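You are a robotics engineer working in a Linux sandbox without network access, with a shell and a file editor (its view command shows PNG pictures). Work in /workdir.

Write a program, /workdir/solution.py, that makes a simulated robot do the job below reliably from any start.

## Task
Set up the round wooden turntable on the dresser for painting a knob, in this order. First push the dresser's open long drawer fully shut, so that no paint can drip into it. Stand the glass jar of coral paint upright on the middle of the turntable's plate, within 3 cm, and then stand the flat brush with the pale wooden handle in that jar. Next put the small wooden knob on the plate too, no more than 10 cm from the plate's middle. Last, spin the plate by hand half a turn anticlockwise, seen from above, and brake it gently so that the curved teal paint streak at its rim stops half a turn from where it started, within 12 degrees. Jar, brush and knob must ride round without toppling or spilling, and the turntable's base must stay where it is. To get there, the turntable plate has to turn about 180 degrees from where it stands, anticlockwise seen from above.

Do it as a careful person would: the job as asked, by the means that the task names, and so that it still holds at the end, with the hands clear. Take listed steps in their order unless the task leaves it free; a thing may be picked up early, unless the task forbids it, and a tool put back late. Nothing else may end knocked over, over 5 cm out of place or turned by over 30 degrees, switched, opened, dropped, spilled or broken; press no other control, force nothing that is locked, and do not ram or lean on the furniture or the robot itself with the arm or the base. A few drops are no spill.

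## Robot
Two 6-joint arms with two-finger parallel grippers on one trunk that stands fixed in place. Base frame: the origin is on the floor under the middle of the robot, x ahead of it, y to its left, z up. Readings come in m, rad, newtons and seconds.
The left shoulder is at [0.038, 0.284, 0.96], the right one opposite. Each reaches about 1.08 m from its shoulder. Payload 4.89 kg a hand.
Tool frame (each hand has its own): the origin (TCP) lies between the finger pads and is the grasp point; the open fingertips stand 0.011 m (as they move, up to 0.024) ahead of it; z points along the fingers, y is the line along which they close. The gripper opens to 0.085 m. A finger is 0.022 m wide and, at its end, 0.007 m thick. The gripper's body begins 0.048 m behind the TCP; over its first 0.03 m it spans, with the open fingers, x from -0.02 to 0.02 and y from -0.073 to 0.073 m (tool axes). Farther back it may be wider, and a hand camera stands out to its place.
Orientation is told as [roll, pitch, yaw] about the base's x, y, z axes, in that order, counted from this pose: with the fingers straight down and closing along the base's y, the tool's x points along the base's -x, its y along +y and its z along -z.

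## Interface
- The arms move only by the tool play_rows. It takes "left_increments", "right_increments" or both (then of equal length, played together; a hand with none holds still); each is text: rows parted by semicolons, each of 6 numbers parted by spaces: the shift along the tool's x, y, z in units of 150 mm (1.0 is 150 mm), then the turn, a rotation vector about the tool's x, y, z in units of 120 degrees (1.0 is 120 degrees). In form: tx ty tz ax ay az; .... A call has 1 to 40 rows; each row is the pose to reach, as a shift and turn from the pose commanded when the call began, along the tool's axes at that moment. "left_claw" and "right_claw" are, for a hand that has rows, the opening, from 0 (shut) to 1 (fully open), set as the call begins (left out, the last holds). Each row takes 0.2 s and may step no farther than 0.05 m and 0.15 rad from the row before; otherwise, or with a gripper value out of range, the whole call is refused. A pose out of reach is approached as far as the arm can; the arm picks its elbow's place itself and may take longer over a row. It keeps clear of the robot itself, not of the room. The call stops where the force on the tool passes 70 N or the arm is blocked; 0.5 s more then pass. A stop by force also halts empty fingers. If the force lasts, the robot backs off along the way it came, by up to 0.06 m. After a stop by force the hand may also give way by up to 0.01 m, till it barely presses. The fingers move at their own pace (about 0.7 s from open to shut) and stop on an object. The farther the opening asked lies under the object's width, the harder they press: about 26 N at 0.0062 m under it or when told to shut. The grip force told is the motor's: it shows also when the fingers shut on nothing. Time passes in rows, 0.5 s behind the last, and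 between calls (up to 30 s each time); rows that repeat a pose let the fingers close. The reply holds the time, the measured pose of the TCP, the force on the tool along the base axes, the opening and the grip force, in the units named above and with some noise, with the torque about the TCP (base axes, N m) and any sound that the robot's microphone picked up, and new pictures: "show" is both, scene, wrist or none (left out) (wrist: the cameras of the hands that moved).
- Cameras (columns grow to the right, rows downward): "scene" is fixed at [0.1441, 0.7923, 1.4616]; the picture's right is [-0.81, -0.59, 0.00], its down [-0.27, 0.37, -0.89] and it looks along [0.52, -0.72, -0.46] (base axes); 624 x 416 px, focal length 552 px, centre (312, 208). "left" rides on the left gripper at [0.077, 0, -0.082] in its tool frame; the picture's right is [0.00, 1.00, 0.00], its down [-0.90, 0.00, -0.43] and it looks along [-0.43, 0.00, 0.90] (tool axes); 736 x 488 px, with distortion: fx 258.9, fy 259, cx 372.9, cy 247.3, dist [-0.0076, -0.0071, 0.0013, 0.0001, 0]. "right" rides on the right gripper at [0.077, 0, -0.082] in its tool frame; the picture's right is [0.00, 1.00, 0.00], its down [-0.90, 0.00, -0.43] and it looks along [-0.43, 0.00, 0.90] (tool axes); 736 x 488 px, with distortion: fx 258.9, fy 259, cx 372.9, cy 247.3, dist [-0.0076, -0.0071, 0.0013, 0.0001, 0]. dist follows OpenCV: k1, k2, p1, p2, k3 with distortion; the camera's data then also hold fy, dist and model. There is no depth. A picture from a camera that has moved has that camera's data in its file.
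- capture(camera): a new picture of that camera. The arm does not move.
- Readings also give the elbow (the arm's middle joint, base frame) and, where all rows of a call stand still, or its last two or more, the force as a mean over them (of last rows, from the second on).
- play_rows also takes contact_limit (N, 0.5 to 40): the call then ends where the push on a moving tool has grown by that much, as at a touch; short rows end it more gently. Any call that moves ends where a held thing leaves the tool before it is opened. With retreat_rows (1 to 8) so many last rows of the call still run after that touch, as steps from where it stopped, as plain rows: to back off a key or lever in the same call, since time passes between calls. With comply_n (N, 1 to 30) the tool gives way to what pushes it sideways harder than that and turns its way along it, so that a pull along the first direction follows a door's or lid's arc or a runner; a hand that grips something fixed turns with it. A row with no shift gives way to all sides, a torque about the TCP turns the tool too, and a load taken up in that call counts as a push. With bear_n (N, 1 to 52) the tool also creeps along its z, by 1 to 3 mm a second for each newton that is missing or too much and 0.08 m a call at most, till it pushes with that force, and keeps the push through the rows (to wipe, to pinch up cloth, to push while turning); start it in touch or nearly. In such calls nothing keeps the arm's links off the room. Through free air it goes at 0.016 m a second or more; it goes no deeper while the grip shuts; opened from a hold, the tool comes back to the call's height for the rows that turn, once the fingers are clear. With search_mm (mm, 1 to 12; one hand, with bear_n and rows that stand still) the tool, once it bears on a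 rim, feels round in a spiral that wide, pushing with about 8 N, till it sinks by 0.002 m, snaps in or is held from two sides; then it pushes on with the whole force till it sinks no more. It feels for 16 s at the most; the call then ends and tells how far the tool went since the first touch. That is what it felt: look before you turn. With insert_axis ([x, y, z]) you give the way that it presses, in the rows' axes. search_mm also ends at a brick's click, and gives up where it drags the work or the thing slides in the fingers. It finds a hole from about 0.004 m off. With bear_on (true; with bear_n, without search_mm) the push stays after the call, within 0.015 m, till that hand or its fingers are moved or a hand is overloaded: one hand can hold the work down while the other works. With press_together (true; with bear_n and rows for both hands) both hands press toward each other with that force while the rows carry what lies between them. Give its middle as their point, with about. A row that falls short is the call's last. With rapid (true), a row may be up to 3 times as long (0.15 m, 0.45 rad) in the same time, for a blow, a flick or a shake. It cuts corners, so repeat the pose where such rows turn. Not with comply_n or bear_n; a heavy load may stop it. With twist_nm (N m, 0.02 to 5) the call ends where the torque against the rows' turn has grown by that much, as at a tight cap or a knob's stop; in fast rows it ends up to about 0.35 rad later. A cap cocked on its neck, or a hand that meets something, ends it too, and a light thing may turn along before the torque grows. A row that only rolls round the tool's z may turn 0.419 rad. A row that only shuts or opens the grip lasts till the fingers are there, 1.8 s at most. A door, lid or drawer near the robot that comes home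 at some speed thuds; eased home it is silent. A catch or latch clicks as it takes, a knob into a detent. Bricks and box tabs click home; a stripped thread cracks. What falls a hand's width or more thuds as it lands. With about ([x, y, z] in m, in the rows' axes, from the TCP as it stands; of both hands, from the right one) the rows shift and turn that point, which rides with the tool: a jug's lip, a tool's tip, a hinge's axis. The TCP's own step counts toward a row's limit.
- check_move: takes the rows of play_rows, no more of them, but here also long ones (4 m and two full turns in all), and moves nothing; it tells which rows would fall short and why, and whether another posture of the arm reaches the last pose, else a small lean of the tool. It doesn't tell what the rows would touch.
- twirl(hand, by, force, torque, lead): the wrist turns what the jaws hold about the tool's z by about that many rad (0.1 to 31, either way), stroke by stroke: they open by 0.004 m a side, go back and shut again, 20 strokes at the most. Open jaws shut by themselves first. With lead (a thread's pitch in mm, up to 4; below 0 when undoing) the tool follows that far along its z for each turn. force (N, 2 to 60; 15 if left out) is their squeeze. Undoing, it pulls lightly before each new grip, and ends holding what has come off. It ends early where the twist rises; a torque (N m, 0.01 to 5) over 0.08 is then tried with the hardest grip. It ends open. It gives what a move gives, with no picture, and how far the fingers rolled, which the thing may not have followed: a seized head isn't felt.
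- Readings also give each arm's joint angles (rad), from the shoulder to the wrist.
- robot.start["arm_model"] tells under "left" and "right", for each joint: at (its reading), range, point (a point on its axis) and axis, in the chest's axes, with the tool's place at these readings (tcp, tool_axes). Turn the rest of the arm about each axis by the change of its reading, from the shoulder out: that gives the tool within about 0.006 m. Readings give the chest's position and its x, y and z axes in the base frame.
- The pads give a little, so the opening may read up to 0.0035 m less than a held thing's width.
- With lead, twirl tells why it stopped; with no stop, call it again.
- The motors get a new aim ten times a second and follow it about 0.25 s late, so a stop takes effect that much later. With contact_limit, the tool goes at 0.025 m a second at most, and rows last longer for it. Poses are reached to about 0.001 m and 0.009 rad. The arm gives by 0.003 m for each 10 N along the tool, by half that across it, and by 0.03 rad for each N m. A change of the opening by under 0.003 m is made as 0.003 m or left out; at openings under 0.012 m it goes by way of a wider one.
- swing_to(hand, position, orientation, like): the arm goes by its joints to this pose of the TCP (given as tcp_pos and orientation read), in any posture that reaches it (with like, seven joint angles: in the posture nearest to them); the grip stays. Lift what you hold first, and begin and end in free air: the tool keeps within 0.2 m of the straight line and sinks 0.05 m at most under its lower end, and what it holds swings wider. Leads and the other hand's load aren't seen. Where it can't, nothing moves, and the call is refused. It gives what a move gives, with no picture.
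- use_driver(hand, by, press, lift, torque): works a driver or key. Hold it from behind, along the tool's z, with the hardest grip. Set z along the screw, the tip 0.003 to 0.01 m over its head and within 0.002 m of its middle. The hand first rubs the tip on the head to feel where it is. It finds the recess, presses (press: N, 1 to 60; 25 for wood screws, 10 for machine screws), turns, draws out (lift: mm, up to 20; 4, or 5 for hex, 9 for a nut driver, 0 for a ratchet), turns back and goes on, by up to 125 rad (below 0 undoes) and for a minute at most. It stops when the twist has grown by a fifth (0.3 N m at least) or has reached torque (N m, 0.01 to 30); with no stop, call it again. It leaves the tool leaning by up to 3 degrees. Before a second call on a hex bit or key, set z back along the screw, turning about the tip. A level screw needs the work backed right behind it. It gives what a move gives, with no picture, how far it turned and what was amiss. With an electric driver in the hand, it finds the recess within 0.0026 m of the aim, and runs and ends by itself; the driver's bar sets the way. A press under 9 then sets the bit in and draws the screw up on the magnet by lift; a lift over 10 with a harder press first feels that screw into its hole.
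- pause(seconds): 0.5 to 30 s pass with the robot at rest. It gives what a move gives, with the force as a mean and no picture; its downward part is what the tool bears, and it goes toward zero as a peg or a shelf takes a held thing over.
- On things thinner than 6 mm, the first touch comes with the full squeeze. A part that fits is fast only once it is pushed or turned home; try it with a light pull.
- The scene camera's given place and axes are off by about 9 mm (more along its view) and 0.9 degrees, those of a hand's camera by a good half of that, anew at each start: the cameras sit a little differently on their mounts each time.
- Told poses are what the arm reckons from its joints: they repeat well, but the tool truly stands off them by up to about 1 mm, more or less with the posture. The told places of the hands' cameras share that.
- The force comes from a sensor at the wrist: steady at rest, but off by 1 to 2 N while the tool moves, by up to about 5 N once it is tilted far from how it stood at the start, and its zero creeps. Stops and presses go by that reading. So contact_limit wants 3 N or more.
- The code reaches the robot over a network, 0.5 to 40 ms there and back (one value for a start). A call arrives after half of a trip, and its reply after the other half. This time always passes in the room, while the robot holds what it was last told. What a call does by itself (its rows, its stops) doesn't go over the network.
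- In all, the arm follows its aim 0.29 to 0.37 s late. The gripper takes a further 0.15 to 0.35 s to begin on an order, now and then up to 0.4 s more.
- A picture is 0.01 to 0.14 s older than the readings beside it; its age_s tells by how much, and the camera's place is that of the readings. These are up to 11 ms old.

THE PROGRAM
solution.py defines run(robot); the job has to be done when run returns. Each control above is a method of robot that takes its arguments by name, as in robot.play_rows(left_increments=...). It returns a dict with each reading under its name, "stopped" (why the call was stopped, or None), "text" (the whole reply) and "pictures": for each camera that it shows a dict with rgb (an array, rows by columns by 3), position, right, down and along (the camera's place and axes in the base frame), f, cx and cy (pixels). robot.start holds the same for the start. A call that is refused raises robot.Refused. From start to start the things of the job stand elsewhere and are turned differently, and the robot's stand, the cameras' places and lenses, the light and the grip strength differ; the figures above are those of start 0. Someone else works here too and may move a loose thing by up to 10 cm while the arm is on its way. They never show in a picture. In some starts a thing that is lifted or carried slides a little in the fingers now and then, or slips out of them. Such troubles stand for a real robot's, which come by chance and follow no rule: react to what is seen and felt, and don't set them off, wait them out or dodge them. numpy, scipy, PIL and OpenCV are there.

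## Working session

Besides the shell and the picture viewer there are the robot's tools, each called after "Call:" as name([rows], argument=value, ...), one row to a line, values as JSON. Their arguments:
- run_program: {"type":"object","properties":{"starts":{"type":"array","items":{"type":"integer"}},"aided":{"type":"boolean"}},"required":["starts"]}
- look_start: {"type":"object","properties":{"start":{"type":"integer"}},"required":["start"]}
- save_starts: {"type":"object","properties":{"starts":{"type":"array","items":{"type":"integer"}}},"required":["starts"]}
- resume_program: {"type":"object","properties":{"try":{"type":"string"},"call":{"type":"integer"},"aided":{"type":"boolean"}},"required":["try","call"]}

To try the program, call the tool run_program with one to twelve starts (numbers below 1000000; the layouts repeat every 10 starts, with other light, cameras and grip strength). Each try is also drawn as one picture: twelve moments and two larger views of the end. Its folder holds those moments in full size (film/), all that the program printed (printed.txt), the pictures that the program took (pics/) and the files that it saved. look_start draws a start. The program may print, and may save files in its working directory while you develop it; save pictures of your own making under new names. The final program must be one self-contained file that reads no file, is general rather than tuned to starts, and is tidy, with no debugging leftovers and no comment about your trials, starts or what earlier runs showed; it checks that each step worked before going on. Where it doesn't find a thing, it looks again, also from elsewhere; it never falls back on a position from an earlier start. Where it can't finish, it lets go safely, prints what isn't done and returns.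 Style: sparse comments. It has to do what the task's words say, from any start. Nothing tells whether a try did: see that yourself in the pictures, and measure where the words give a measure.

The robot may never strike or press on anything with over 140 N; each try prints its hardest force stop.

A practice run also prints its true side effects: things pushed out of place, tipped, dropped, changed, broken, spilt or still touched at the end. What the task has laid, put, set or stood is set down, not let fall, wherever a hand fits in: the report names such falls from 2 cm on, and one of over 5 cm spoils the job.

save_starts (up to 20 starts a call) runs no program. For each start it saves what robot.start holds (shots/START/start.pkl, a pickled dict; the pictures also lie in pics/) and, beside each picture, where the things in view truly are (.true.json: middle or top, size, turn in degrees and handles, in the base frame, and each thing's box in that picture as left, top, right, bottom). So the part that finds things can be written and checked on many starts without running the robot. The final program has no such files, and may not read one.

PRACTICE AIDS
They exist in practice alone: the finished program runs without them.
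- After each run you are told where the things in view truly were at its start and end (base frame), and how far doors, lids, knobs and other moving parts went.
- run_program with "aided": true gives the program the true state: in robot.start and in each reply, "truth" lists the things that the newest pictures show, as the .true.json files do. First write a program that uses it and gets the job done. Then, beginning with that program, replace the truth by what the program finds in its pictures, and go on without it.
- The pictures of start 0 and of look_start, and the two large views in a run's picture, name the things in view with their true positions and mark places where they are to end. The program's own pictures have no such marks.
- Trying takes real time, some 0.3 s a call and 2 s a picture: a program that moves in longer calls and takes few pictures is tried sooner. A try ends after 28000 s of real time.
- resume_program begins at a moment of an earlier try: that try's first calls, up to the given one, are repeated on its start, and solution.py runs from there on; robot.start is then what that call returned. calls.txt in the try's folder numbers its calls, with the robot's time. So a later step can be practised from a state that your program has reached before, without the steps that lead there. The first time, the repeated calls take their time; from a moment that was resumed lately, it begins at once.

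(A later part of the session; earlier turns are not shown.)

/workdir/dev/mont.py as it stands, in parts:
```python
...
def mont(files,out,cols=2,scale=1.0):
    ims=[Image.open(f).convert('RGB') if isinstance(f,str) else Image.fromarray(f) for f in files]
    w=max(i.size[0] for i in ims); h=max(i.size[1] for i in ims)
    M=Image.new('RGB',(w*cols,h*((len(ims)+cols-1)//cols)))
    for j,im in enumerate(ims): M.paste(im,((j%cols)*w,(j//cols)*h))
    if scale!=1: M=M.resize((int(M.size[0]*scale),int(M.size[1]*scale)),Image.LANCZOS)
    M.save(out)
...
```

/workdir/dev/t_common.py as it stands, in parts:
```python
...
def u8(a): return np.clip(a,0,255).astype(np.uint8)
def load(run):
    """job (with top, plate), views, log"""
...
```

Call:
run_program(starts=[0,1,2,4,5,6,7,8,9], aided=true)

```text
start 0: the program ran to its end; ended at 182 s after 105 calls; force stops 0; side effects: none; picture: runs/009_start0/film.png
truly, at the start (base frame, m): middle dresser drawer middle [0.688, 0.0, 0.544], slid to 0.1 (shut 0.0, open 0.3); mixing jar middle [1.026, 0.295, 0.948], turned 147.0 degrees; turntable top [0.71, 0.0, 0.941], turned -90.0 degrees; flat brush middle [0.97, -0.151, 0.913], turned -37.0 degrees; wooden knob middle [0.769, 0.457, 0.92], turned -159.0 degrees; turntable plate middle [0.71, 0.0, 0.933], turned to -0.0 degrees (shut 0.0, open 360.0)
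truly, at the end (base frame, m): middle dresser drawer middle [0.788, 0.0, 0.544], slid to -0.0 (shut 0.0, open 0.3); mixing jar middle [0.711, -0.003, 0.984], turned -64.0 degrees; turntable top [0.71, 0.0, 0.941], turned 92.0 degrees; flat brush middle [0.679, -0.019, 1.035], turned 23.0 degrees; wooden knob middle [0.787, -0.004, 0.956], turned 8.0 degrees; turntable plate middle [0.71, 0.0, 0.933], turned to 181.6 degrees (shut 0.0, open 360.0)
truly, parts that move: middle dresser drawer slides from 0 (shut) to 300 (open) mm: 100 at the start, -0 to 100 on the way, -0 at the end; turntable plate turns from 0 (shut) to 360 (open) degrees: -0 at the start, -0 to 182 on the way, 181.6 at the end; left top drawer pull turns from 0 (shut) to 100 (open) degrees: 0 at the start, 0 to 0 on the way, 0 at the end; right top drawer pull turns from 0 (shut) to 100 (open) degrees: 0 at the start, 0 to 0 on the way, 0 at the end; right top dresser drawer slides from 0 (shut) to 300 (open) mm: 0 at the start, 0 to 0 on the way, 0 at the end; left top dresser drawer slides from 0 (shut) to 300 (open) mm: 0 at the start, 0 to 0 on the way, 0 at the end; right middle drawer pull turns from 0 (shut) to 100 (open) degrees: 0 at the start, 0 to 0 on the way, 0 at the end; left middle drawer pull turns from 0 (shut) to 100 (open) degrees: 0 at the start, 0 to 0 on the way, 0 at the end

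start 1: the program ran to its end; ended at 230 s after 136 calls; force stops 0; side effects: none; picture: runs/009_start1/film.png
truly, at the start (base frame, m): middle dresser drawer middle [0.688, -0.05, 0.544], slid to 0.1 (shut 0.0, open 0.3); mixing jar middle [0.947, 0.307, 0.948], turned 175.0 degrees; turntable top [0.71, -0.05, 0.941], turned -90.0 degrees; flat brush middle [0.902, -0.049, 0.913], turned -71.0 degrees; wooden knob middle [0.887, 0.108, 0.92], turned -32.0 degrees; turntable plate middle [0.71, -0.05, 0.933], turned to -0.0 degrees (shut 0.0, open 360.0)
truly, at the end (base frame, m): middle dresser drawer middle [0.788, -0.05, 0.544], slid to -0.0 (shut 0.0, open 0.3); mixing jar middle [0.709, -0.05, 0.984], turned -8.0 degrees; turntable top [0.71, -0.05, 0.941], turned 90.0 degrees; flat brush middle [0.672, -0.045, 1.034], turned -8.0 degrees; wooden knob middle [0.776, -0.093, 0.956], turned 133.0 degrees; turntable plate middle [0.71, -0.05, 0.933], turned to 179.8 degrees (shut 0.0, open 360.0)
truly, parts that move: middle dresser drawer slides from 0 (shut) to 300 (open) mm: 100 at the start, -0 to 100 on the way, -0 at the end; turntable plate turns from 0 (shut) to 360 (open) degrees: -0 at the start, -0.9 to 179.8 on the way, 179.8 at the end; left top drawer pull turns from 0 (shut) to 100 (open) degrees: 0 at the start, 0 to 0 on the way, 0 at the end; right top drawer pull turns from 0 (shut) to 100 (open) degrees: 0 at the start, 0 to 0 on the way, 0 at the end; left top dresser drawer slides from 0 (shut) to 300 (open) mm: 0 at the start, 0 to 0 on the way, 0 at the end; right top dresser drawer slides from 0 (shut) to 300 (open) mm: 0 at the start, 0 to 0 on the way, 0 at the end; right middle drawer pull turns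 from 0 (shut) to 100 (open) degrees: 0 at the start, 0 to 0 on the way, 0 at the end; left middle drawer pull turns from 0 (shut) to 100 (open) degrees: 0 at the start, 0 to 0 on the way, 0 at the end

start 2: the program ran to its end; ended at 187 s after 108 calls; force stops 0; side effects: none; picture: runs/009_start2/film.png
truly, at the start (base frame, m): middle dresser drawer middle [0.738, 0.0, 0.544], slid to 0.1 (shut 0.0, open 0.3); mixing jar middle [0.871, 0.457, 0.948], turned -95.0 degrees; turntable top [0.76, 0.0, 0.941], turned -90.0 degrees; flat brush middle [0.87, -0.179, 0.913], turned -16.0 degrees; wooden knob middle [0.684, 0.327, 0.92], turned -23.0 degrees; turntable plate middle [0.76, 0.0, 0.933], turned to -0.0 degrees (shut 0.0, open 360.0)
truly, at the end (base frame, m): middle dresser drawer middle [0.838, 0.0, 0.544], slid to -0.0 (shut 0.0, open 0.3); mixing jar middle [0.76, 0.0, 0.984], turned 48.0 degrees; turntable top [0.76, 0.0, 0.941], turned 90.0 degrees; flat brush middle [0.731, -0.021, 1.034], turned 35.0 degrees; wooden knob middle [0.825, -0.04, 0.956], turned 133.0 degrees; turntable plate middle [0.76, 0.0, 0.933], turned to 179.8 degrees (shut 0.0, open 360.0)
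truly, parts that move: middle dresser drawer slides from 0 (shut) to 300 (open) mm: 100 at the start, -0 to 100 on the way, -0 at the end; turntable plate turns from 0 (shut) to 360 (open) degrees: -0 at the start, -0 to 179.8 on the way, 179.8 at the end; left top drawer pull turns from 0 (shut) to 100 (open) degrees: 0 at the start, 0 to 0 on the way, 0 at the end; right top drawer pull turns from 0 (shut) to 100 (open) degrees: 0 at the start, 0 to 0 on the way, 0 at the end; left top dresser drawer slides from 0 (shut) to 300 (open) mm: 0 at the start, 0 to 0 on the way, 0 at the end; right top dresser drawer slides from 0 (shut) to 300 (open) mm: 0 at the start, 0 to 0 on the way, 0 at the end; right middle drawer pull turns from 0 (shut) to 100 (open) degrees: 0 at the start, 0 to 0 on the way, 0 at the end; right bottom drawer pull turns from 0 (shut) to 100 (open) degrees: 0 at the start, 0 to 0 on the way, 0 at the end

start 4: the program ran to its end; ended at 185 s after 109 calls; force stops 0; side effects: none; picture: runs/009_start4/film.png
truly, at the start (base frame, m): middle dresser drawer middle [0.688, 0.05, 0.544], slid to 0.1 (shut 0.0, open 0.3); mixing jar middle [0.674, 0.35, 0.948], turned 131.0 degrees; turntable top [0.71, 0.05, 0.941], turned -90.0 degrees; flat brush middle [0.713, -0.146, 0.913], turned 0.0 degrees; wooden knob middle [0.745, 0.509, 0.92], turned -63.0 degrees; turntable plate middle [0.71, 0.05, 0.933], turned to -0.0 degrees (shut 0.0, open 360.0)
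truly, at the end (base frame, m): middle dresser drawer middle [0.788, 0.05, 0.544], slid to -0.0 (shut 0.0, open 0.3); mixing jar middle [0.71, 0.049, 0.984], turned -72.0 degrees; turntable top [0.71, 0.05, 0.941], turned 91.0 degrees; flat brush middle [0.68, 0.07, 1.034], turned -34.0 degrees; wooden knob middle [0.779, 0.012, 0.956], turned 80.0 degrees; turntable plate middle [0.71, 0.05, 0.933], turned to 181.0 degrees (shut 0.0, open 360.0)
truly, parts that move: middle dresser drawer slides from 0 (shut) to 300 (open) mm: 100 at the start, -0 to 100 on the way, -0 at the end; turntable plate turns from 0 (shut) to 360 (open) degrees: -0 at the start, -0 to 181 on the way, 181 at the end; right top drawer pull turns from 0 (shut) to 100 (open) degrees: 0 at the start, 0 to 0 on the way, 0 at the end; left top drawer pull turns from 0 (shut) to 100 (open) degrees: 0 at the start, 0 to 0 on the way, 0 at the end; right top dresser drawer slides from 0 (shut) to 300 (open) mm: 0 at the start, 0 to 0 on the way, 0 at the end; left top dresser drawer slides from 0 (shut) to 300 (open) mm: 0 at the start, 0 to 0 on the way, 0 at the end; right middle drawer pull turns from 0 (shut) to 100 (open) degrees: 0 at the start, 0 to 0 on the way, 0 at the end; left middle drawer pull turns from 0 (shut) to 100 (open) degrees: 0 at the start, 0 to 0 on the way, 0 at the end

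start 5: the program ran to its end; ended at 79 s after 51 calls; force stops 0; side effects: none; picture: runs/009_start5/film.png
truly, at the start (base frame, m): middle dresser drawer middle [0.738, 0.0, 0.544], slid to 0.1 (shut 0.0, open 0.3); mixing jar middle [1.046, 0.356, 0.948], turned 51.0 degrees; turntable top [0.76, 0.0, 0.941], turned -90.0 degrees; flat brush middle [0.998, -0.147, 0.913], turned 163.0 degrees; wooden knob middle [0.764, 0.272, 0.92], turned 82.0 degrees; turntable plate middle [0.76, 0.0, 0.933], turned to -0.0 degrees (shut 0.0, open 360.0)
truly, at the end (base frame, m): middle dresser drawer middle [0.838, 0.0, 0.544], slid to -0.0 (shut 0.0, open 0.3); mixing jar middle [0.765, -0.002, 0.984], turned 27.0 degrees; turntable top [0.76, 0.0, 0.941], turned -90.0 degrees; flat brush middle [0.998, -0.147, 0.913], turned 163.0 degrees; wooden knob middle [0.764, 0.272, 0.92], turned 82.0 degrees; turntable plate middle [0.76, 0.0, 0.933], turned to 0.2 degrees (shut 0.0, open 360.0)
truly, parts that move: middle dresser drawer slides from 0 (shut) to 300 (open) mm: 100 at the start, -0 to 100 on the way, -0 at the end; turntable plate turns from 0 (shut) to 360 (open) degrees: -0 at the start, -0 to 0.2 on the way, 0.2 at the end; left top drawer pull turns from 0 (shut) to 100 (open) degrees: 0 at the start, 0 to 0 on the way, 0 at the end; right top drawer pull turns from 0 (shut) to 100 (open) degrees: 0 at the start, 0 to 0 on the way, 0 at the end; left top dresser drawer slides from 0 (shut) to 300 (open) mm: 0 at the start, 0 to 0 on the way, 0 at the end; right top dresser drawer slides from 0 (shut) to 300 (open) mm: 0 at the start, 0 to 0 on the way, 0 at the end; left middle drawer pull turns from 0 (shut) to 100 (open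) degrees: 0 at the start, 0 to 0.1 on the way, 0 at the end; right middle drawer pull turns from 0 (shut) to 100 (open) degrees: 0 at the start, 0 to 0.1 on the way, 0 at the end
Stopped: the brush is out of reach. Not done: stand the brush in the jar, put the knob on the plate, spin the plate half a turn.

start 6: the program ran to its end; ended at 215 s after 131 calls; force stops 0; side effects: none; picture: runs/009_start6/film.png
truly, at the start (base frame, m): middle dresser drawer middle [0.638, 0.0, 0.544], slid to 0.1 (shut 0.0, open 0.3); mixing jar middle [0.803, 0.405, 0.948], turned 0.0 degrees; turntable top [0.66, 0.0, 0.941], turned -90.0 degrees; flat brush middle [0.836, -0.059, 0.913], turned -99.0 degrees; wooden knob middle [0.783, 0.316, 0.92], turned 74.0 degrees; turntable plate middle [0.66, 0.0, 0.933], turned to -0.0 degrees (shut 0.0, open 360.0)
truly, at the end (base frame, m): middle dresser drawer middle [0.738, 0.0, 0.544], slid to -0.0 (shut 0.0, open 0.3); mixing jar middle [0.656, 0.002, 0.984], turned 145.0 degrees; turntable top [0.66, 0.0, 0.941], turned 90.0 degrees; flat brush middle [0.59, 0.023, 1.048], turned -135.0 degrees; wooden knob middle [0.721, -0.048, 0.956], turned -135.0 degrees; turntable plate middle [0.66, 0.0, 0.933], turned to 180.1 degrees (shut 0.0, open 360.0)
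truly, parts that move: middle dresser drawer slides from 0 (shut) to 300 (open) mm: 100 at the start, -0 to 100 on the way, -0 at the end; turntable plate turns from 0 (shut) to 360 (open) degrees: -0 at the start, -0 to 180.2 on the way, 180.1 at the end; right top drawer pull turns from 0 (shut) to 100 (open) degrees: 0 at the start, 0 to 0 on the way, 0 at the end; left top drawer pull turns from 0 (shut) to 100 (open) degrees: 0 at the start, 0 to 0 on the way, 0 at the end; right top dresser drawer slides from 0 (shut) to 300 (open) mm: 0 at the start, 0 to 0 on the way, 0 at the end; left top dresser drawer slides from 0 (shut) to 300 (open) mm: 0 at the start, 0 to 0 on the way, 0 at the end; right middle drawer pull turns from 0 (shut) to 100 (open) degrees: 0 at the start, 0 to 0 on the way, 0 at the end; left middle drawer pull turns from 0 (shut) to 100 (open) degrees: 0 at the start, 0 to 0 on the way, 0 at the end

start 7: the program ran to its end; ended at 146 s after 94 calls; force stops 0; side effects: wooden knob tipped; picture: runs/009_start7/film.png
truly, at the start (base frame, m): middle dresser drawer middle [0.638, 0.0, 0.544], slid to 0.1 (shut 0.0, open 0.3); mixing jar middle [0.973, 0.345, 0.948], turned 10.0 degrees; turntable top [0.66, 0.0, 0.941], turned -90.0 degrees; flat brush middle [0.825, -0.138, 0.913], turned 94.0 degrees; wooden knob middle [0.895, 0.436, 0.92], turned -37.0 degrees; turntable plate middle [0.66, 0.0, 0.933], turned to -0.0 degrees (shut 0.0, open 360.0)
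truly, at the end (base frame, m): middle dresser drawer middle [0.738, 0.0, 0.544], slid to -0.0 (shut 0.0, open 0.3); mixing jar middle [0.661, 0.0, 0.984], turned -22.0 degrees; turntable top [0.66, 0.0, 0.941], turned -90.0 degrees; flat brush middle [0.697, 0.007, 1.034], turned -169.0 degrees; wooden knob middle [0.813, 0.277, 0.919], turned -160.0 degrees; turntable plate middle [0.66, 0.0, 0.933], turned to 0.1 degrees (shut 0.0, open 360.0)
truly, parts that move: middle dresser drawer slides from 0 (shut) to 300 (open) mm: 100 at the start, -0 to 100 on the way, -0 at the end; turntable plate turns from 0 (shut) to 360 (open) degrees: -0 at the start, -0 to 0.2 on the way, 0.1 at the end; left top drawer pull turns from 0 (shut) to 100 (open) degrees: 0 at the start, 0 to 0 on the way, 0 at the end; right top drawer pull turns from 0 (shut) to 100 (open) degrees: 0 at the start, 0 to 0 on the way, 0 at the end; left top dresser drawer slides from 0 (shut) to 300 (open) mm: 0 at the start, 0 to 0 on the way, 0 at the end; right top dresser drawer slides from 0 (shut) to 300 (open) mm: 0 at the start, 0 to 0 on the way, 0 at the end; right middle drawer pull turns from 0 (shut) to 100 (open) degrees: 0 at the start, 0 to 0 on the way, 0 at the end; left middle drawer pull turns from 0 (shut) to 100 (open) degrees: 0 at the start, 0 to 0 on the way, 0 at the end
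the knob slipped out of the fingers; fetching it again
Stopped: the knob is out of reach. Not done: put the knob on the plate, spin the plate half a turn.

start 8: the program ran to its end; ended at 174 s after 106 calls; force stops 0; side effects: none; picture: runs/009_start8/film.png
truly, at the start (base frame, m): middle dresser drawer middle [0.638, 0.0, 0.544], slid to 0.1 (shut 0.0, open 0.3); mixing jar middle [0.705, 0.398, 0.948], turned 122.0 degrees; turntable top [0.66, 0.0, 0.941], turned -90.0 degrees; flat brush middle [0.721, -0.185, 0.913], turned 174.0 degrees; wooden knob middle [0.61, 0.43, 0.92], turned 19.0 degrees; turntable plate middle [0.66, 0.0, 0.933], turned to -0.0 degrees (shut 0.0, open 360.0)
truly, at the end (base frame, m): middle dresser drawer middle [0.738, 0.0, 0.544], slid to -0.0 (shut 0.0, open 0.3); mixing jar middle [0.658, 0.0, 0.984], turned -94.0 degrees; turntable top [0.66, 0.0, 0.941], turned 88.0 degrees; flat brush middle [0.622, -0.004, 1.034], turned 8.0 degrees; wooden knob middle [0.722, -0.048, 0.956], turned 161.0 degrees; turntable plate middle [0.66, 0.0, 0.933], turned to 178.1 degrees (shut 0.0, open 360.0)
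truly, parts that move: middle dresser drawer slides from 0 (shut) to 300 (open) mm: 100 at the start, -0 to 100 on the way, -0 at the end; turntable plate turns from 0 (shut) to 360 (open) degrees: -0 at the start, -0 to 178.3 on the way, 178.1 at the end; left top drawer pull turns from 0 (shut) to 100 (open) degrees: 0 at the start, 0 to 0 on the way, 0 at the end; right top drawer pull turns from 0 (shut) to 100 (open) degrees: 0 at the start, 0 to 0 on the way, 0 at the end; left top dresser drawer slides from 0 (shut) to 300 (open) mm: 0 at the start, 0 to 0 on the way, 0 at the end; right top dresser drawer slides from 0 (shut) to 300 (open) mm: 0 at the start, 0 to 0 on the way, 0 at the end; right middle drawer pull turns from 0 (shut) to 100 (open) degrees: 0 at the start, 0 to 0 on the way, 0 at the end; left middle drawer pull turns from 0 (shut) to 100 (open) degrees: 0 at the start, 0 to 0 on the way, 0 at the end

start 9: the program ran to its end; ended at 187 s after 108 calls; force stops 0; side effects: none; picture: runs/009_start9/film.png
truly, at the start (base frame, m): middle dresser drawer middle [0.688, 0.0, 0.544], slid to 0.1 (shut 0.0, open 0.3); mixing jar middle [0.805, 0.236, 0.948], turned -132.0 degrees; turntable top [0.71, 0.0, 0.941], turned -90.0 degrees; flat brush middle [0.768, -0.227, 0.913], turned -9.0 degrees; wooden knob middle [0.643, 0.463, 0.92], turned 59.0 degrees; turntable plate middle [0.71, 0.0, 0.933], turned to -0.0 degrees (shut 0.0, open 360.0)
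truly, at the end (base frame, m): middle dresser drawer middle [0.788, 0.0, 0.544], slid to -0.0 (shut 0.0, open 0.3); mixing jar middle [0.708, -0.001, 0.984], turned 29.0 degrees; turntable top [0.71, 0.0, 0.941], turned 92.0 degrees; flat brush middle [0.678, 0.02, 1.035], turned -37.0 degrees; wooden knob middle [0.775, -0.042, 0.956], turned -157.0 degrees; turntable plate middle [0.71, 0.0, 0.933], turned to 181.6 degrees (shut 0.0, open 360.0)
truly, parts that move: middle dresser drawer slides from 0 (shut) to 300 (open) mm: 100 at the start, -0 to 100 on the way, -0 at the end; turntable plate turns from 0 (shut) to 360 (open) degrees: -0 at the start, -0 to 181.7 on the way, 181.6 at the end; right top drawer pull turns from 0 (shut) to 100 (open) degrees: 0 at the start, 0 to 0 on the way, 0 at the end; left top drawer pull turns from 0 (shut) to 100 (open) degrees: 0 at the start, 0 to 0 on the way, 0 at the end; right top dresser drawer slides from 0 (shut) to 300 (open) mm: 0 at the start, 0 to 0 on the way, 0 at the end; left top dresser drawer slides from 0 (shut) to 300 (open) mm: 0 at the start, 0 to 0 on the way, 0 at the end; right middle drawer pull turns from 0 (shut) to 100 (open) degrees: 0 at the start, 0 to 0 on the way, 0 at the end; right bottom drawer pull turns from 0 (shut) to 100 (open) degrees: 0 at the start, 0 to 0 on the way, 0 at the end
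```

```bash
cd /workdir/runs; for s in 6; do echo == $s; grep -v "^     \." 009_start$s/trace.txt | cut -c1-200; done
```

```text
== 6
    pic 0 left ['run', 'run', 'survey']
    pic 1 right ['run', 'run', 'survey']
    pic 2 left ['run', 'run', 'survey']
    pic 3 right ['run', 'run', 'survey']
    pic 4 left ['run', 'run', 'survey']
    pic 5 right ['run', 'run', 'survey']
    pic 6 left ['run', 'run', 'survey']
    pic 7 right ['run', 'run', 'survey']
    pic 8 left ['run', 'run', 'survey']
    pic 9 right ['run', 'run', 'survey']
   cal 322 0.18 [  1.8  -5.2   8.9   0.5  -0.6  -0.8  -5.3  -5.9  -9.   -2.2  -6.   11.3 905.4]
   cal 1194 0.14 [  1.7  -5.1   8.9   1.   -0.3  -1.   -5.1  -6.2  -9.1  -2.1  -6.4  12.1 905.2]
   cal 1501 0.16 [  1.7  -5.1   8.8   1.3  -0.5  -1.2  -5.2  -6.1  -9.   -2.   -6.2  12.1 905.1]
   spot jar 0.983
   refine jar [0.9149] [0.9992]
  FOUND jar [0.802 0.405 0.948] 0 0 err [-1. -0.  0.] true yaw/tilt 0.0 0 pic 9
   spot brush 0.723
   refine brush [0.8893 0.7396 0.5985 0.7598] [0.9708 1.0006 0.9785 0.9914]
  FOUND brush [ 0.837 -0.056  0.914] -99 0 err [1. 3. 1.] true yaw/tilt -99.0 0 pic 9
   spot knob 0.7
   refine knob [0.9104] [0.9993]
  FOUND knob [0.783 0.316 0.921] 0 0 err [ 0. -0.  1.] true yaw/tilt 74.0 0 pic 9
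Done: look over the dresser
  drawer [-0.052 -0.245] 0.672 left (0.02, -0.0, 0.2792526803190927)
  drawer pushed 0.012 0.006 [-29.6   3.4   0.5]
    pic 10 left ['run', 'run', 'shut_drawer']
    pic 11 right ['run', 'run', 'shut_drawer']
Done: shut the drawer
  PLAN jar left cost 0.57 grip 0.33 tilt 10 yaw 9 open 0.03 held [-0.007  0.037  0.078] -> tilt 10 yaw -25 [ 0.66  -0.     0.942] 5
    pic 12 left ['bring', 'pick', 'recheck']
   refine jar [0.979] [0.9995]
  FOUND jar [0.803 0.404 0.948] 0 0 err [ 0. -1.  0.] true yaw/tilt 0.0 0 pic 12
    pic 13 left ['bring', 'pick', 'recheck']
   refine jar [0.864] [0.9505]
  FOUND jar [0.802 0.405 0.948] 0 0 err [-1. -0.  0.] true yaw/tilt 0.0 0 pic 13
    pic 14 left ['bring', 'put', 'check_hold']
  FOUND jar [ 0.66  -0.     1.004] -34 0 err [-2.  1.  1.] true yaw/tilt -34.0 2 pic 14
  set down jar [0.     0.     2.5574]
    pic 15 left ['set_jar', 'inspect', 'watch']
    pic 16 right ['set_jar', 'inspect', 'watch']
   spot on plate jar 0.999
   refine jar [0.9766] [0.9933]
  FOUND jar [ 0.663 -0.002  0.984] 0 0 err [-1. -0.  0.] true yaw/tilt -32.0 0 pic 16
Done: stand the jar on the plate
  PLAN brush left cost 3.38 grip 1.50 tilt 30 yaw -99 open 0.036 held [-0.083  0.     0.02 ] -> tilt 29 yaw -10 [ 0.693 -0.008  1.043] 36
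    pic 17 left ['bring', 'pick', 'recheck']
   refine brush [0.9481 0.8153 0.4359 0.0776] [1.0003 1.     0.9998 0.9995]
  FOUND brush [ 0.836 -0.06   0.914] -99 0 err [-0. -1.  1.] true yaw/tilt -99.0 0 pic 17
    pic 18 left ['bring', 'pick', 'recheck']
   refine brush [ 0.9131  0.9133  0.1267 -0.5645] [1.     0.9989 1.     1.0001]
  FOUND brush None ([0.836, -0.059, 0.913], -99.0, 0)
    pic 19 left ['search', '<genexpr>', 'tour']
    pic 20 right ['search', '<genexpr>', 'tour']
    pic 21 left ['search', '<genexpr>', 'tour']
    pic 22 right ['search', '<genexpr>', 'tour']
   spot brush 0.734
   refine brush [0.8672 0.7857 0.699  0.7635] [0.7714 0.7242 0.8221 0.9857]
  FOUND brush [ 0.836 -0.056  0.914] -98 0 err [0. 3. 1.] true yaw/tilt -99.0 0 pic 22
  PLAN brush left cost 3.64 grip 1.50 tilt 30 yaw -98 open 0.036 held [-0.083  0.     0.02 ] -> tilt 29 yaw -10 [ 0.693 -0.008  1.043] 36
    pic 23 left ['bring', 'pick', 'recheck']
   refine brush [0.9427 0.844  0.4303 0.0619] [1.0002 1.0002 0.9997 1.0006]
  FOUND brush [ 0.836 -0.059  0.914] -99 0 err [-0. -0.  1.] true yaw/tilt -99.0 0 pic 23
    pic 24 left ['bring', 'pick', 'recheck']
   refine brush [ 0.9109  0.9024  0.1198 -0.5904] [1.     1.0001 1.0002 0.9998]
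  FOUND brush None ([0.836, -0.059, 0.913], -99.0, 0)
    pic 25 left ['search', '<genexpr>', 'tour']
    pic 26 right ['search', '<genexpr>', 'tour']
    pic 27 left ['search', '<genexpr>', 'tour']
    pic 28 right ['search', '<genexpr>', 'tour']
   spot brush 0.741
   refine brush [0.8606 0.7485 0.7143 0.7555] [0.7923 0.7458 0.8301 0.9867]
  FOUND brush [ 0.837 -0.057  0.914] -98 0 err [1. 2. 1.] true yaw/tilt -99.0 0 pic 28
  PLAN brush left cost 3.51 grip 1.50 tilt 30 yaw -98 open 0.036 held [-0.083  0.     0.02 ] -> tilt 29 yaw -10 [ 0.693 -0.008  1.043] 36
    pic 29 left ['bring', 'pick', 'recheck']
   refine brush [0.941  0.8151 0.4328 0.0779] [1.0003 0.9999 1.     1.0001]
  FOUND brush [ 0.836 -0.059  0.914] -99 0 err [ 0. -0.  1.] true yaw/tilt -99.0 0 pic 29
    pic 30 left ['bring', 'pick', 'recheck']
   refine brush [ 0.9175  0.9019  0.1408 -0.5075] [0.9996 1.0001 1.0001 0.9998]
  FOUND brush [ 0.836 -0.06   0.914] -99 0 err [-0. -1.  1.] true yaw/tilt -99.0 0 pic 30
    pic 31 left ['bring', 'put', 'check_hold']
  FOUND brush [ 0.711 -0.011  1.148] 170 59 err [-39.   9.  13.] true yaw/tilt -138.0 88 pic 31
  set down brush [ 3.0054 -0.5312 18.9517]
    pic 32 left ['stand_brush', 'inspect', 'watch']
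    pic 33 right ['stand_brush', 'inspect', 'watch']
   spot on plate jar 0.758
   refine jar [0.9691] [0.6123]
  FOUND jar [ 0.663 -0.003  0.984] 0 0 err [-1. -1.  0.] true yaw/tilt -32.0 0 pic 33
   brush in jar 348.0 26.0 [ 0.722  -0.0123  1.0546] [0.8277] [0.6076]
  FOUND brush [ 0.722 -0.012  1.055] 149 78 err [-9.  8.  7.] true yaw/tilt 111.0 90 pic 33
Done: stand the brush in the jar
  PLAN knob left cost 0.23 grip 0.00 tilt 20 yaw 2 open 0.06 held [-0.003 -0.     0.028] -> tilt 20 yaw -25 [0.596 0.044 0.942] 5
    pic 34 left ['bring', 'pick', 'recheck']
   refine knob [0.9405] [0.9987]
  FOUND knob [0.783 0.316 0.921] 0 0 err [-0. -0.  1.] true yaw/tilt 74.0 0 pic 34
    pic 35 left ['bring', 'pick', 'recheck']
   refine knob [0.903] [1.]
  FOUND knob [0.783 0.315 0.921] 0 0 err [ 0. -1.  1.] true yaw/tilt 74.0 0 pic 35
    pic 36 left ['bring', 'put', 'check_hold']
  FOUND knob [0.596 0.044 0.977] -27 0 err [-1. -1.  1.] true yaw/tilt 47.0 0 pic 36
  set down knob [ 0.      0.     -0.1967]
    pic 37 left ['set_knob', 'inspect', 'watch']
    pic 38 right ['set_knob', 'inspect', 'watch']
   knob on plate 0.875
  FOUND knob [ 0.724 -0.034  0.957] 0 0 err [127. -79.   1.] true yaw/tilt 48.0 0 pic 38
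Done: put the knob on the plate
    pic 39 left ['spin_plate', 'inspect', 'watch']
    pic 40 right ['spin_plate', 'inspect', 'watch']
   marks 3 0.959 0.224
  angle left 177.0
  stroke 177.0 0.2 right [0.5836 0.1035 0.9656]
    pic 41 left ['spin_plate', 'inspect', 'watch']
    pic 42 right ['spin_plate', 'inspect', 'watch']
   marks 180 0.968 0.208
  angle left -0.0
   spot on plate jar 0.975
   refine jar [0.963] [0.8612]
  FOUND jar [0.657 0.002 0.984] 0 0 err [1. 0. 0.] true yaw/tilt 145.0 0 pic 42
   brush in jar 240.0 38.0 [ 0.6223 -0.0377  1.039 ] [0.9961] [1.]
  FOUND brush [ 0.622 -0.038  1.039] 68 55 err [ 32. -61.  -9.] true yaw/tilt -135.0 90 pic 42
   knob on plate 0.754
  FOUND knob [0.592 0.038 0.957] 0 0 err [-129.   86.    1.] true yaw/tilt -135.0 0 pic 42
Done: spin the plate half a turn
  cpu 14.478
```

View /workdir/runs/009_start6/film.png

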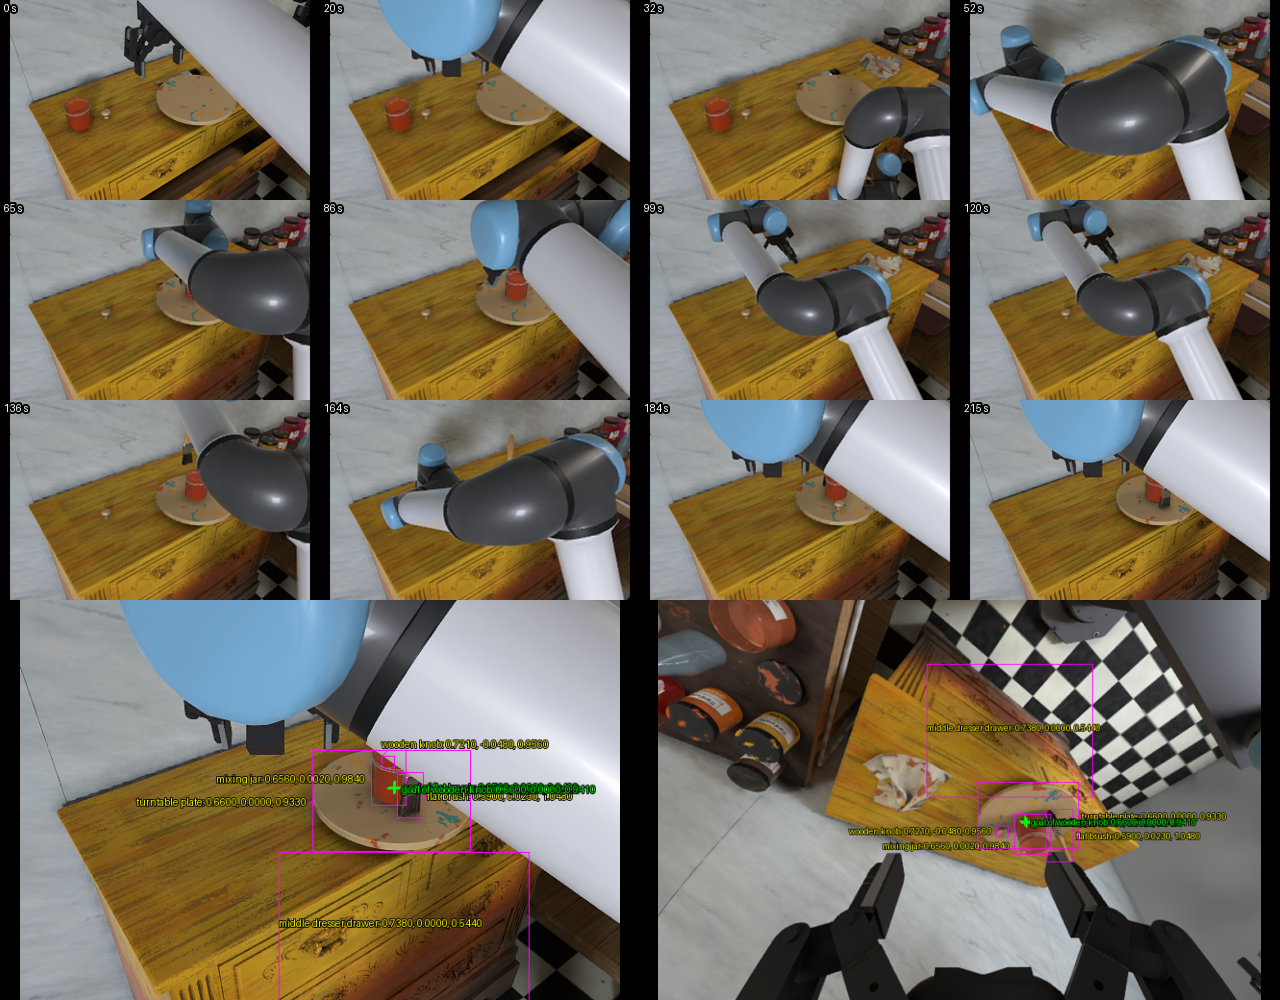

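```bash
cd /workdir/dev; cat mont.py; cat > t5.py <<'E'
from t_common import *
j,V,L=load('009_start6')
ims=[u8(V[k].rgb) for k in (18,31,32,33,37,38)]
mont(ims,'/tmp/a.png',3) if mont.__code__.co_argcount>=3 else None
E
python3 t5.py; grep -n "" ../runs/009_start6/trace.txt | sed -n '/pic 30/,/pic 32/p' | cut -c1-220; grep -n "" ../runs/009_start1/trace.txt | sed -n '/Done: stand the jar/,/Done: stand the brush/p' | grep -v "     \. "| cut -c1-220
```

```text
import sys
from PIL import Image
def mont(files,out,cols=2,scale=1.0):
    ims=[Image.open(f).convert('RGB') if isinstance(f,str) else Image.fromarray(f) for f in files]
    w=max(i.size[0] for i in ims); h=max(i.size[1] for i in ims)
    M=Image.new('RGB',(w*cols,h*((len(ims)+cols-1)//cols)))
    for j,im in enumerate(ims): M.paste(im,((j%cols)*w,(j//cols)*h))
    if scale!=1: M=M.resize((int(M.size[0]*scale),int(M.size[1]*scale)),Image.LANCZOS)
    M.save(out)
if __name__=='__main__':
    mont(sys.argv[3:],'/tmp/a.png',int(sys.argv[1]),float(sys.argv[2]))
121:    pic 30 left ['bring', 'pick', 'recheck']
122:   refine brush [ 0.9175  0.9019  0.1408 -0.5075] [0.9996 1.0001 1.0001 0.9998]
123:  FOUND brush [ 0.836 -0.06   0.914] -99 0 err [-0. -1.  1.] true yaw/tilt -99.0 0 pic 30
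124:     . l 122.9 [0.8496 0.0226 0.9696] [0.4 1.3 0.7] 0.0365  
125:     . l 125.3 [0.8495 0.0226 0.9347] [0.5 1.1 1.3] 0.0365  
126:     . l 126.5 [0.8496 0.0226 0.9348] [0.8 1.1 1.5] 0.0245  
127:     . l 128.4 [0.8494 0.0225 0.9797] [0.5 0.5 0.4] 0.0245  
128:     . l 135.6 [ 0.7369 -0.0153  1.2305] [-0.2  1.5  0.4] 0.0245  
129:    pic 31 left ['bring', 'put', 'check_hold']
130:  FOUND brush [ 0.711 -0.011  1.148] 170 59 err [-39.   9.  13.] true yaw/tilt -138.0 88 pic 31
131:     . l 136.5 [ 0.7369 -0.0153  1.2304] [-0.4  1.5  0.5] 0.0245  
132:     . l 141.2 [ 0.7207 -0.0127  1.144 ] [-0.4  1.4  1.8] 0.0245 stopped in row 20 (left hand): the force on the tool changed by as much as  
133:  set down brush [ 3.0054 -0.5312 18.9517]
134:     . l 142.5 [ 0.7218 -0.0125  1.1436] [0.  0.6 0.8] 0.036  
135:     . l 144.9 [ 0.6708 -0.0038  1.2416] [0.2 1.6 0.7] 0.036  
136:     . l 149.2 [0.5702 0.1276 1.1842] [0.5 1.1 1. ] 0.0852  
137:    pic 32 left ['stand_brush', 'inspect', 'watch']
75:Done: stand the jar on the plate
76:  PLAN brush left cost 4.17 grip 1.90 tilt 32 yaw -91 open 0.037 held [-0.053  0.003  0.023] -> tilt 30 yaw -5 [ 0.738 -0.063  1.042] 48
79:    pic 18 left ['bring', 'pick', 'recheck']
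80:   refine brush [0.9258 0.8687 0.462  0.1741] [0.9975 1.0033 1.0051 0.9881]
81:  FOUND brush [ 0.902 -0.048  0.913] -72 0 err [ 0.  1. -0.] true yaw/tilt -71.0 0 pic 18
83:    pic 19 left ['bring', 'pick', 'recheck']
84:   refine brush [ 0.8959  0.9248  0.2319 -0.3002] [0.9974 0.9378 0.8854 0.8581]
85:  FOUND brush [ 0.902 -0.049  0.913] -72 0 err [ 0. -0. -0.] true yaw/tilt -71.0 0 pic 19
92:  PLAN brush left cost 4.23 grip 1.90 tilt 32 yaw -91 open 0.037 held [-0.053  0.003  0.023] -> tilt 30 yaw -5 [ 0.738 -0.063  1.042] 48
94:    pic 20 left ['bring', 'pick', 'recheck']
95:   refine brush [0.7466 0.7749 0.5375 0.0838] [1.0012 0.9995 0.9434 0.631 ]
96:  FOUND brush [ 0.901 -0.053  0.913] -57 0 err [ 1. -2. -0.] true yaw/tilt -56.0 0 pic 20
97:  PLAN brush None
98:  PLAN brush left cost 2.84 grip 1.60 tilt 30 yaw -57 open 0.058 held [0.032 0.    0.019] -> tilt 30 yaw -57 [0.964 0.118 0.913] 5
100:    pic 21 left ['bring', 'pick', 'recheck']
101:   refine brush [0.6417 1.0088 0.9878 0.8624] [0.9823 0.9919 1.     1.    ]
102:  FOUND brush [ 0.9   -0.049  0.913] -56 0 err [-0.  2. -0.] true yaw/tilt -56.0 0 pic 21
104:    pic 22 left ['bring', 'pick', 'recheck']
105:   refine brush [0.712  0.9197 0.8787 0.9576] [0.5634 1.004  0.9882 1.    ]
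106:  FOUND brush [ 0.898 -0.048  0.913] -56 0 err [-2.  3. -0.] true yaw/tilt -56.0 0 pic 22
112:    pic 23 left ['bring', 'put', 'check_hold']
113:  FOUND brush [0.964 0.118 0.933] -57 0 err [-2.  3.  4.] true yaw/tilt -57.0 6 pic 23
117:  set down brush [0.     0.     0.9836]
120:  PLAN brush left cost 0.82 grip 0.10 tilt 15 yaw -57 open 0.047 held [-0.049 -0.     0.02 ] -> tilt 44 yaw -11 [ 0.74  -0.055  1.042] 46
122:    pic 24 left ['bring', 'pick', 'recheck']
123:   refine brush [0.9609 0.8887 0.6361 0.3777] [1.0002 0.9998 0.9995 0.9998]
124:  FOUND brush [0.966 0.116 0.914] -57 0 err [0. 0. 1.] true yaw/tilt -57.0 0 pic 24
126:    pic 25 left ['bring', 'pick', 'recheck']
127:   refine brush [0.9333 0.9093 0.413  0.1985] [0.9992 0.9971 0.9998 1.    ]
128:  FOUND brush [0.966 0.116 0.914] -57 0 err [-0.  0.  1.] true yaw/tilt -57.0 0 pic 25
135:    pic 26 left ['bring', 'put', 'check_hold']
136:  FOUND brush [ 0.758 -0.058  1.147] 169 59 err [-0. -1.  2.] true yaw/tilt 169.0 61 pic 26
140:  set down brush [0.     0.     1.7705]
144:    pic 27 left ['stand_brush', 'inspect', 'watch']
146:    pic 28 right ['stand_brush', 'inspect', 'watch']
147:   spot on plate jar 0.646
148:   refine jar [0.9196] [0.5518]
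149:  FOUND jar [ 0.71  -0.049  0.983] 0 0 err [-1.  1. -1.] true yaw/tilt 171.0 0 pic 28
150:   brush in jar 348.0 38.0 [ 0.7485 -0.055   1.0354] [0.974] [0.7394]
151:  FOUND brush [ 0.749 -0.055  1.035] 166 52 err [1. 1. 1.] true yaw/tilt 171.0 52 pic 28
152:Done: stand the brush in the jar
```

View /tmp/a.png

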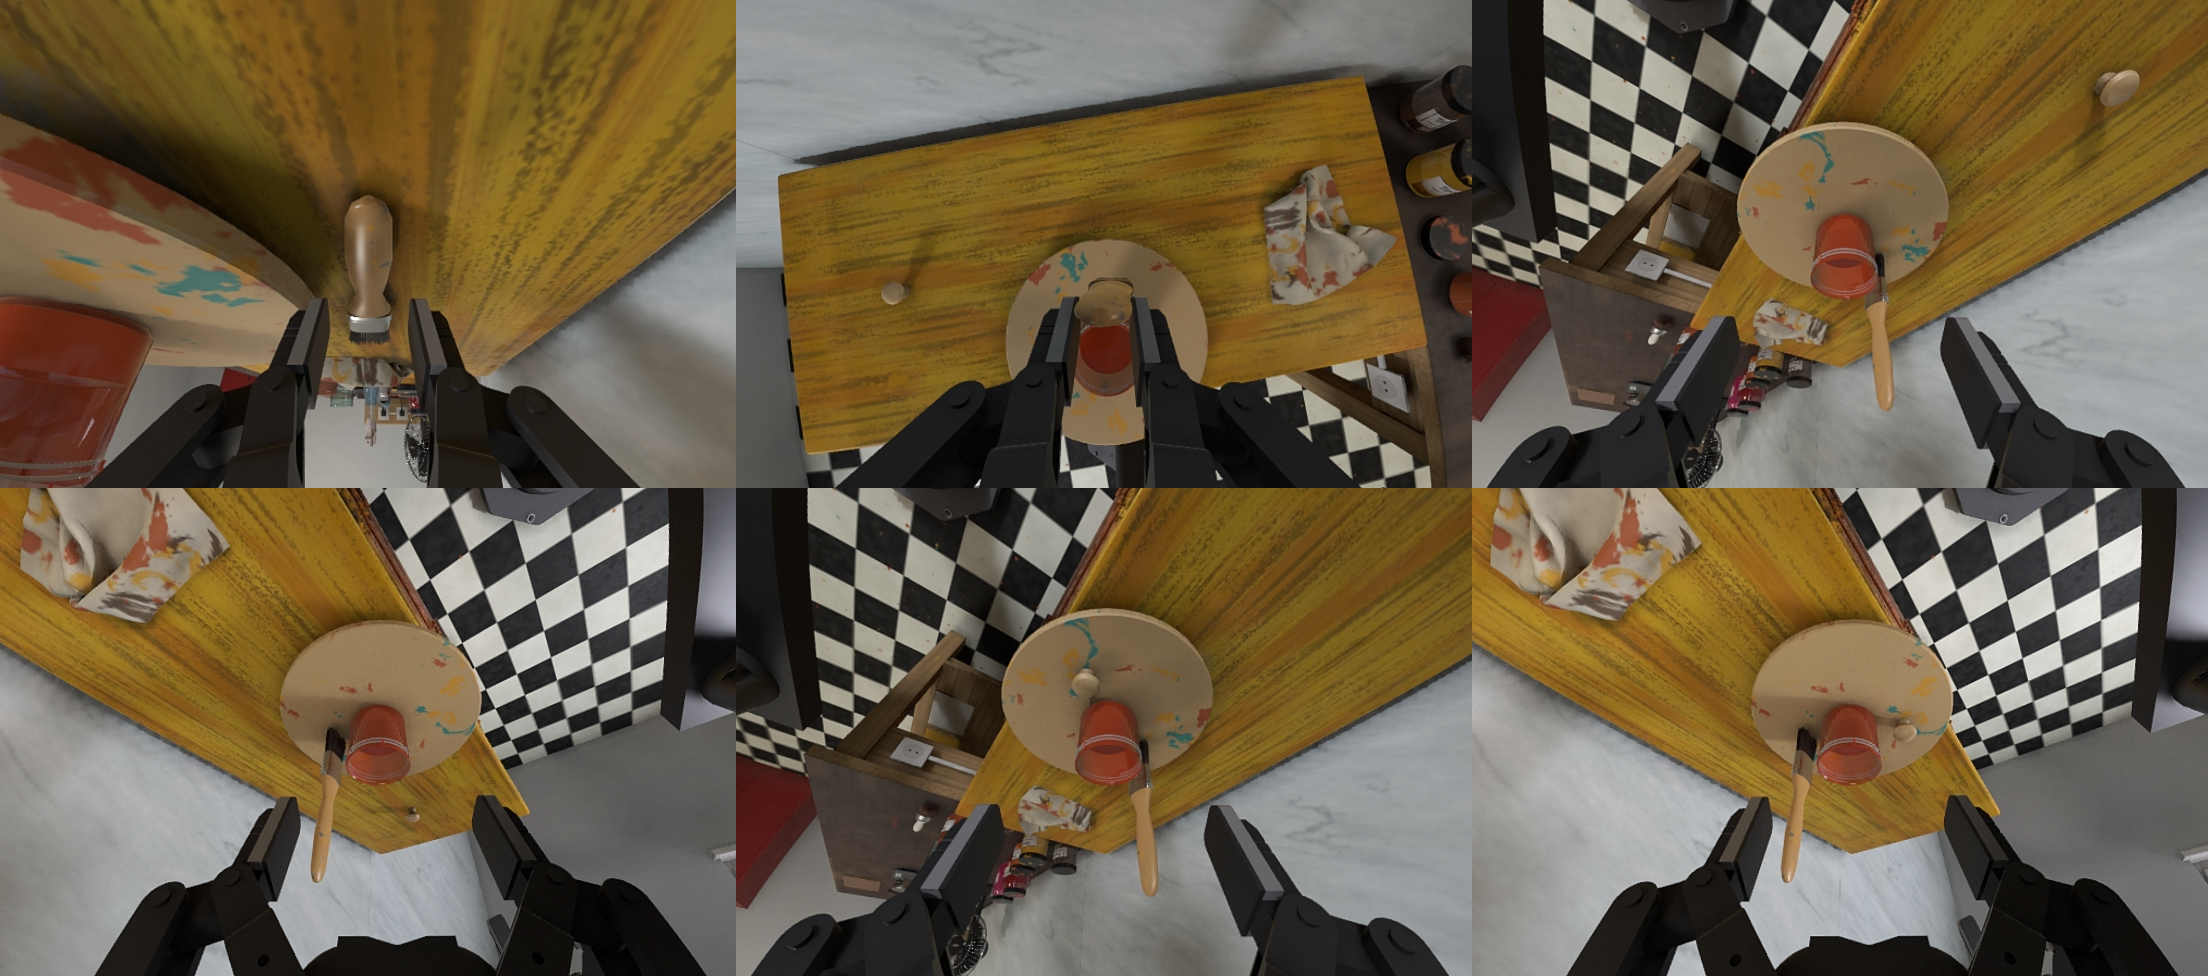

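```bash
cd /workdir/runs; grep -n "" 009_start1/trace.txt | sed -n '86,93p' | cut -c1-220; for s in 5 7; do echo == $s; sed -n '/Done: stand the jar/,$p' 009_start$s/trace.txt | cut -c1-200 | tail -32; done
```

```text
86:     . l 83.2 [0.8874 0.0022 0.9711] [0.2 2.3 1.7] 0.0369  
87:     . l 85.6 [0.8874 0.0021 0.9363] [0.3 1.9 2.1] 0.0369  
88:     . l 87.1 [0.8868 0.0018 0.9416] [-0.5  1.  11.8] 0.0155  
89:     . l 89.5 [0.886  0.0016 0.9435] [0.8 2.3 1.3] 0.0369  
90:     . l 90.8 [0.8879 0.0025 0.9705] [0.6 2.  1. ] 0.0369  
91:     . l 92.2 [0.8878 0.0477 1.0379] [0.  1.8 1.7] 0.0369  
92:  PLAN brush left cost 4.23 grip 1.90 tilt 32 yaw -91 open 0.037 held [-0.053  0.003  0.023] -> tilt 30 yaw -5 [ 0.738 -0.063  1.042] 48
93:     . l 93.6 [0.8894 0.045  1.0377] [0.5 2.5 1.5] 0.0369  
== 5
Done: stand the jar on the plate
  PLAN brush None
  PLAN brush None
Traceback (most recent call last):
  File "solution.py", line 1535, in run
    steps[0][1]()
    ~~~~~~~~~~~^^
  File "solution.py", line 1452, in stand_brush
    raise Trouble("the brush is out of reach")
<run_path>.Trouble: the brush is out of reach
Stopped: the brush is out of reach. Not done: stand the brush in the jar, put the knob on the plate, spin the plate half a turn.
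     . l 76.2 [0.44   0.3797 1.3002] [1.  0.5 0.1] 0.0852  
     . r 78.9 [ 0.4399 -0.3793  1.2996] [-0.8  1.6 -0.4] 0.0852  
  cpu 8.433
== 7
     . l 125.5 [0.892  0.4356 0.9322] [0.4 0.3 0.6] 0.0336  
     . l 126.5 [0.8919 0.4361 0.9439] [ 0.5  0.3 -0.8] 0.0332  
     . l 130.1 [0.7225 0.2161 0.978 ] [ 0.5  0.6 -0.5] 0.0 stopped in row 15 (left hand): the held thing left the tool; the commanded  
the knob slipped out of the fingers; fetching it again
     . l 131.7 [0.7224 0.2158 0.9781] [0.4 0.5 0.5] 0.06  
    pic 24 left ['run', 'set_knob', 'bring']
     . l 132.9 [0.702  0.2201 1.0947] [0.1 1.1 0.2] 0.0852  
     . l 135.1 [0.4399 0.2499 1.2399] [1.1 0.2 0.3] 0.0852  
    pic 25 left ['search', '<genexpr>', 'tour']
     . r 136.8 [ 0.4402 -0.2491  1.2406] [ 0.5 -0.7 -0.2] 0.0848  
    pic 26 right ['search', '<genexpr>', 'tour']
     . l 139.5 [0.6191 0.2008 1.1608] [-0.2 -0.2 -1.2] 0.0852  
    pic 27 left ['search', '<genexpr>', 'tour']
     . r 141.3 [ 0.6203 -0.1991  1.1608] [0.3 0.3 0.2] 0.0848  
    pic 28 right ['search', '<genexpr>', 'tour']
   spot knob 0.712
   refine knob [0.5701] [1.0033]
  FOUND knob None ([0.813, 0.277, 0.919], -160.0, 72)
   knob on plate 0.559
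  FOUND knob [ 0.645 -0.038  0.954] 0 0 err [-168. -315.   35.] true yaw/tilt -160.0 72 pic 28
  PLAN knob None
Traceback (most recent call last):
  File "solution.py", line 1535, in run
    steps[0][1]()
    ~~~~~~~~~~~^^
  File "solution.py", line 1466, in set_knob
    raise Trouble("the knob is out of reach")
<run_path>.Trouble: the knob is out of reach
Stopped: the knob is out of reach. Not done: put the knob on the plate, spin the plate half a turn.
     . l 144.0 [0.4395 0.3806 1.3003] [0.8 0.6 0. ] 0.0852  
     . r 146.5 [ 0.4397 -0.3788  1.3007] [ 0.6 -0.8 -0.5] 0.0848  
  cpu 9.155
```

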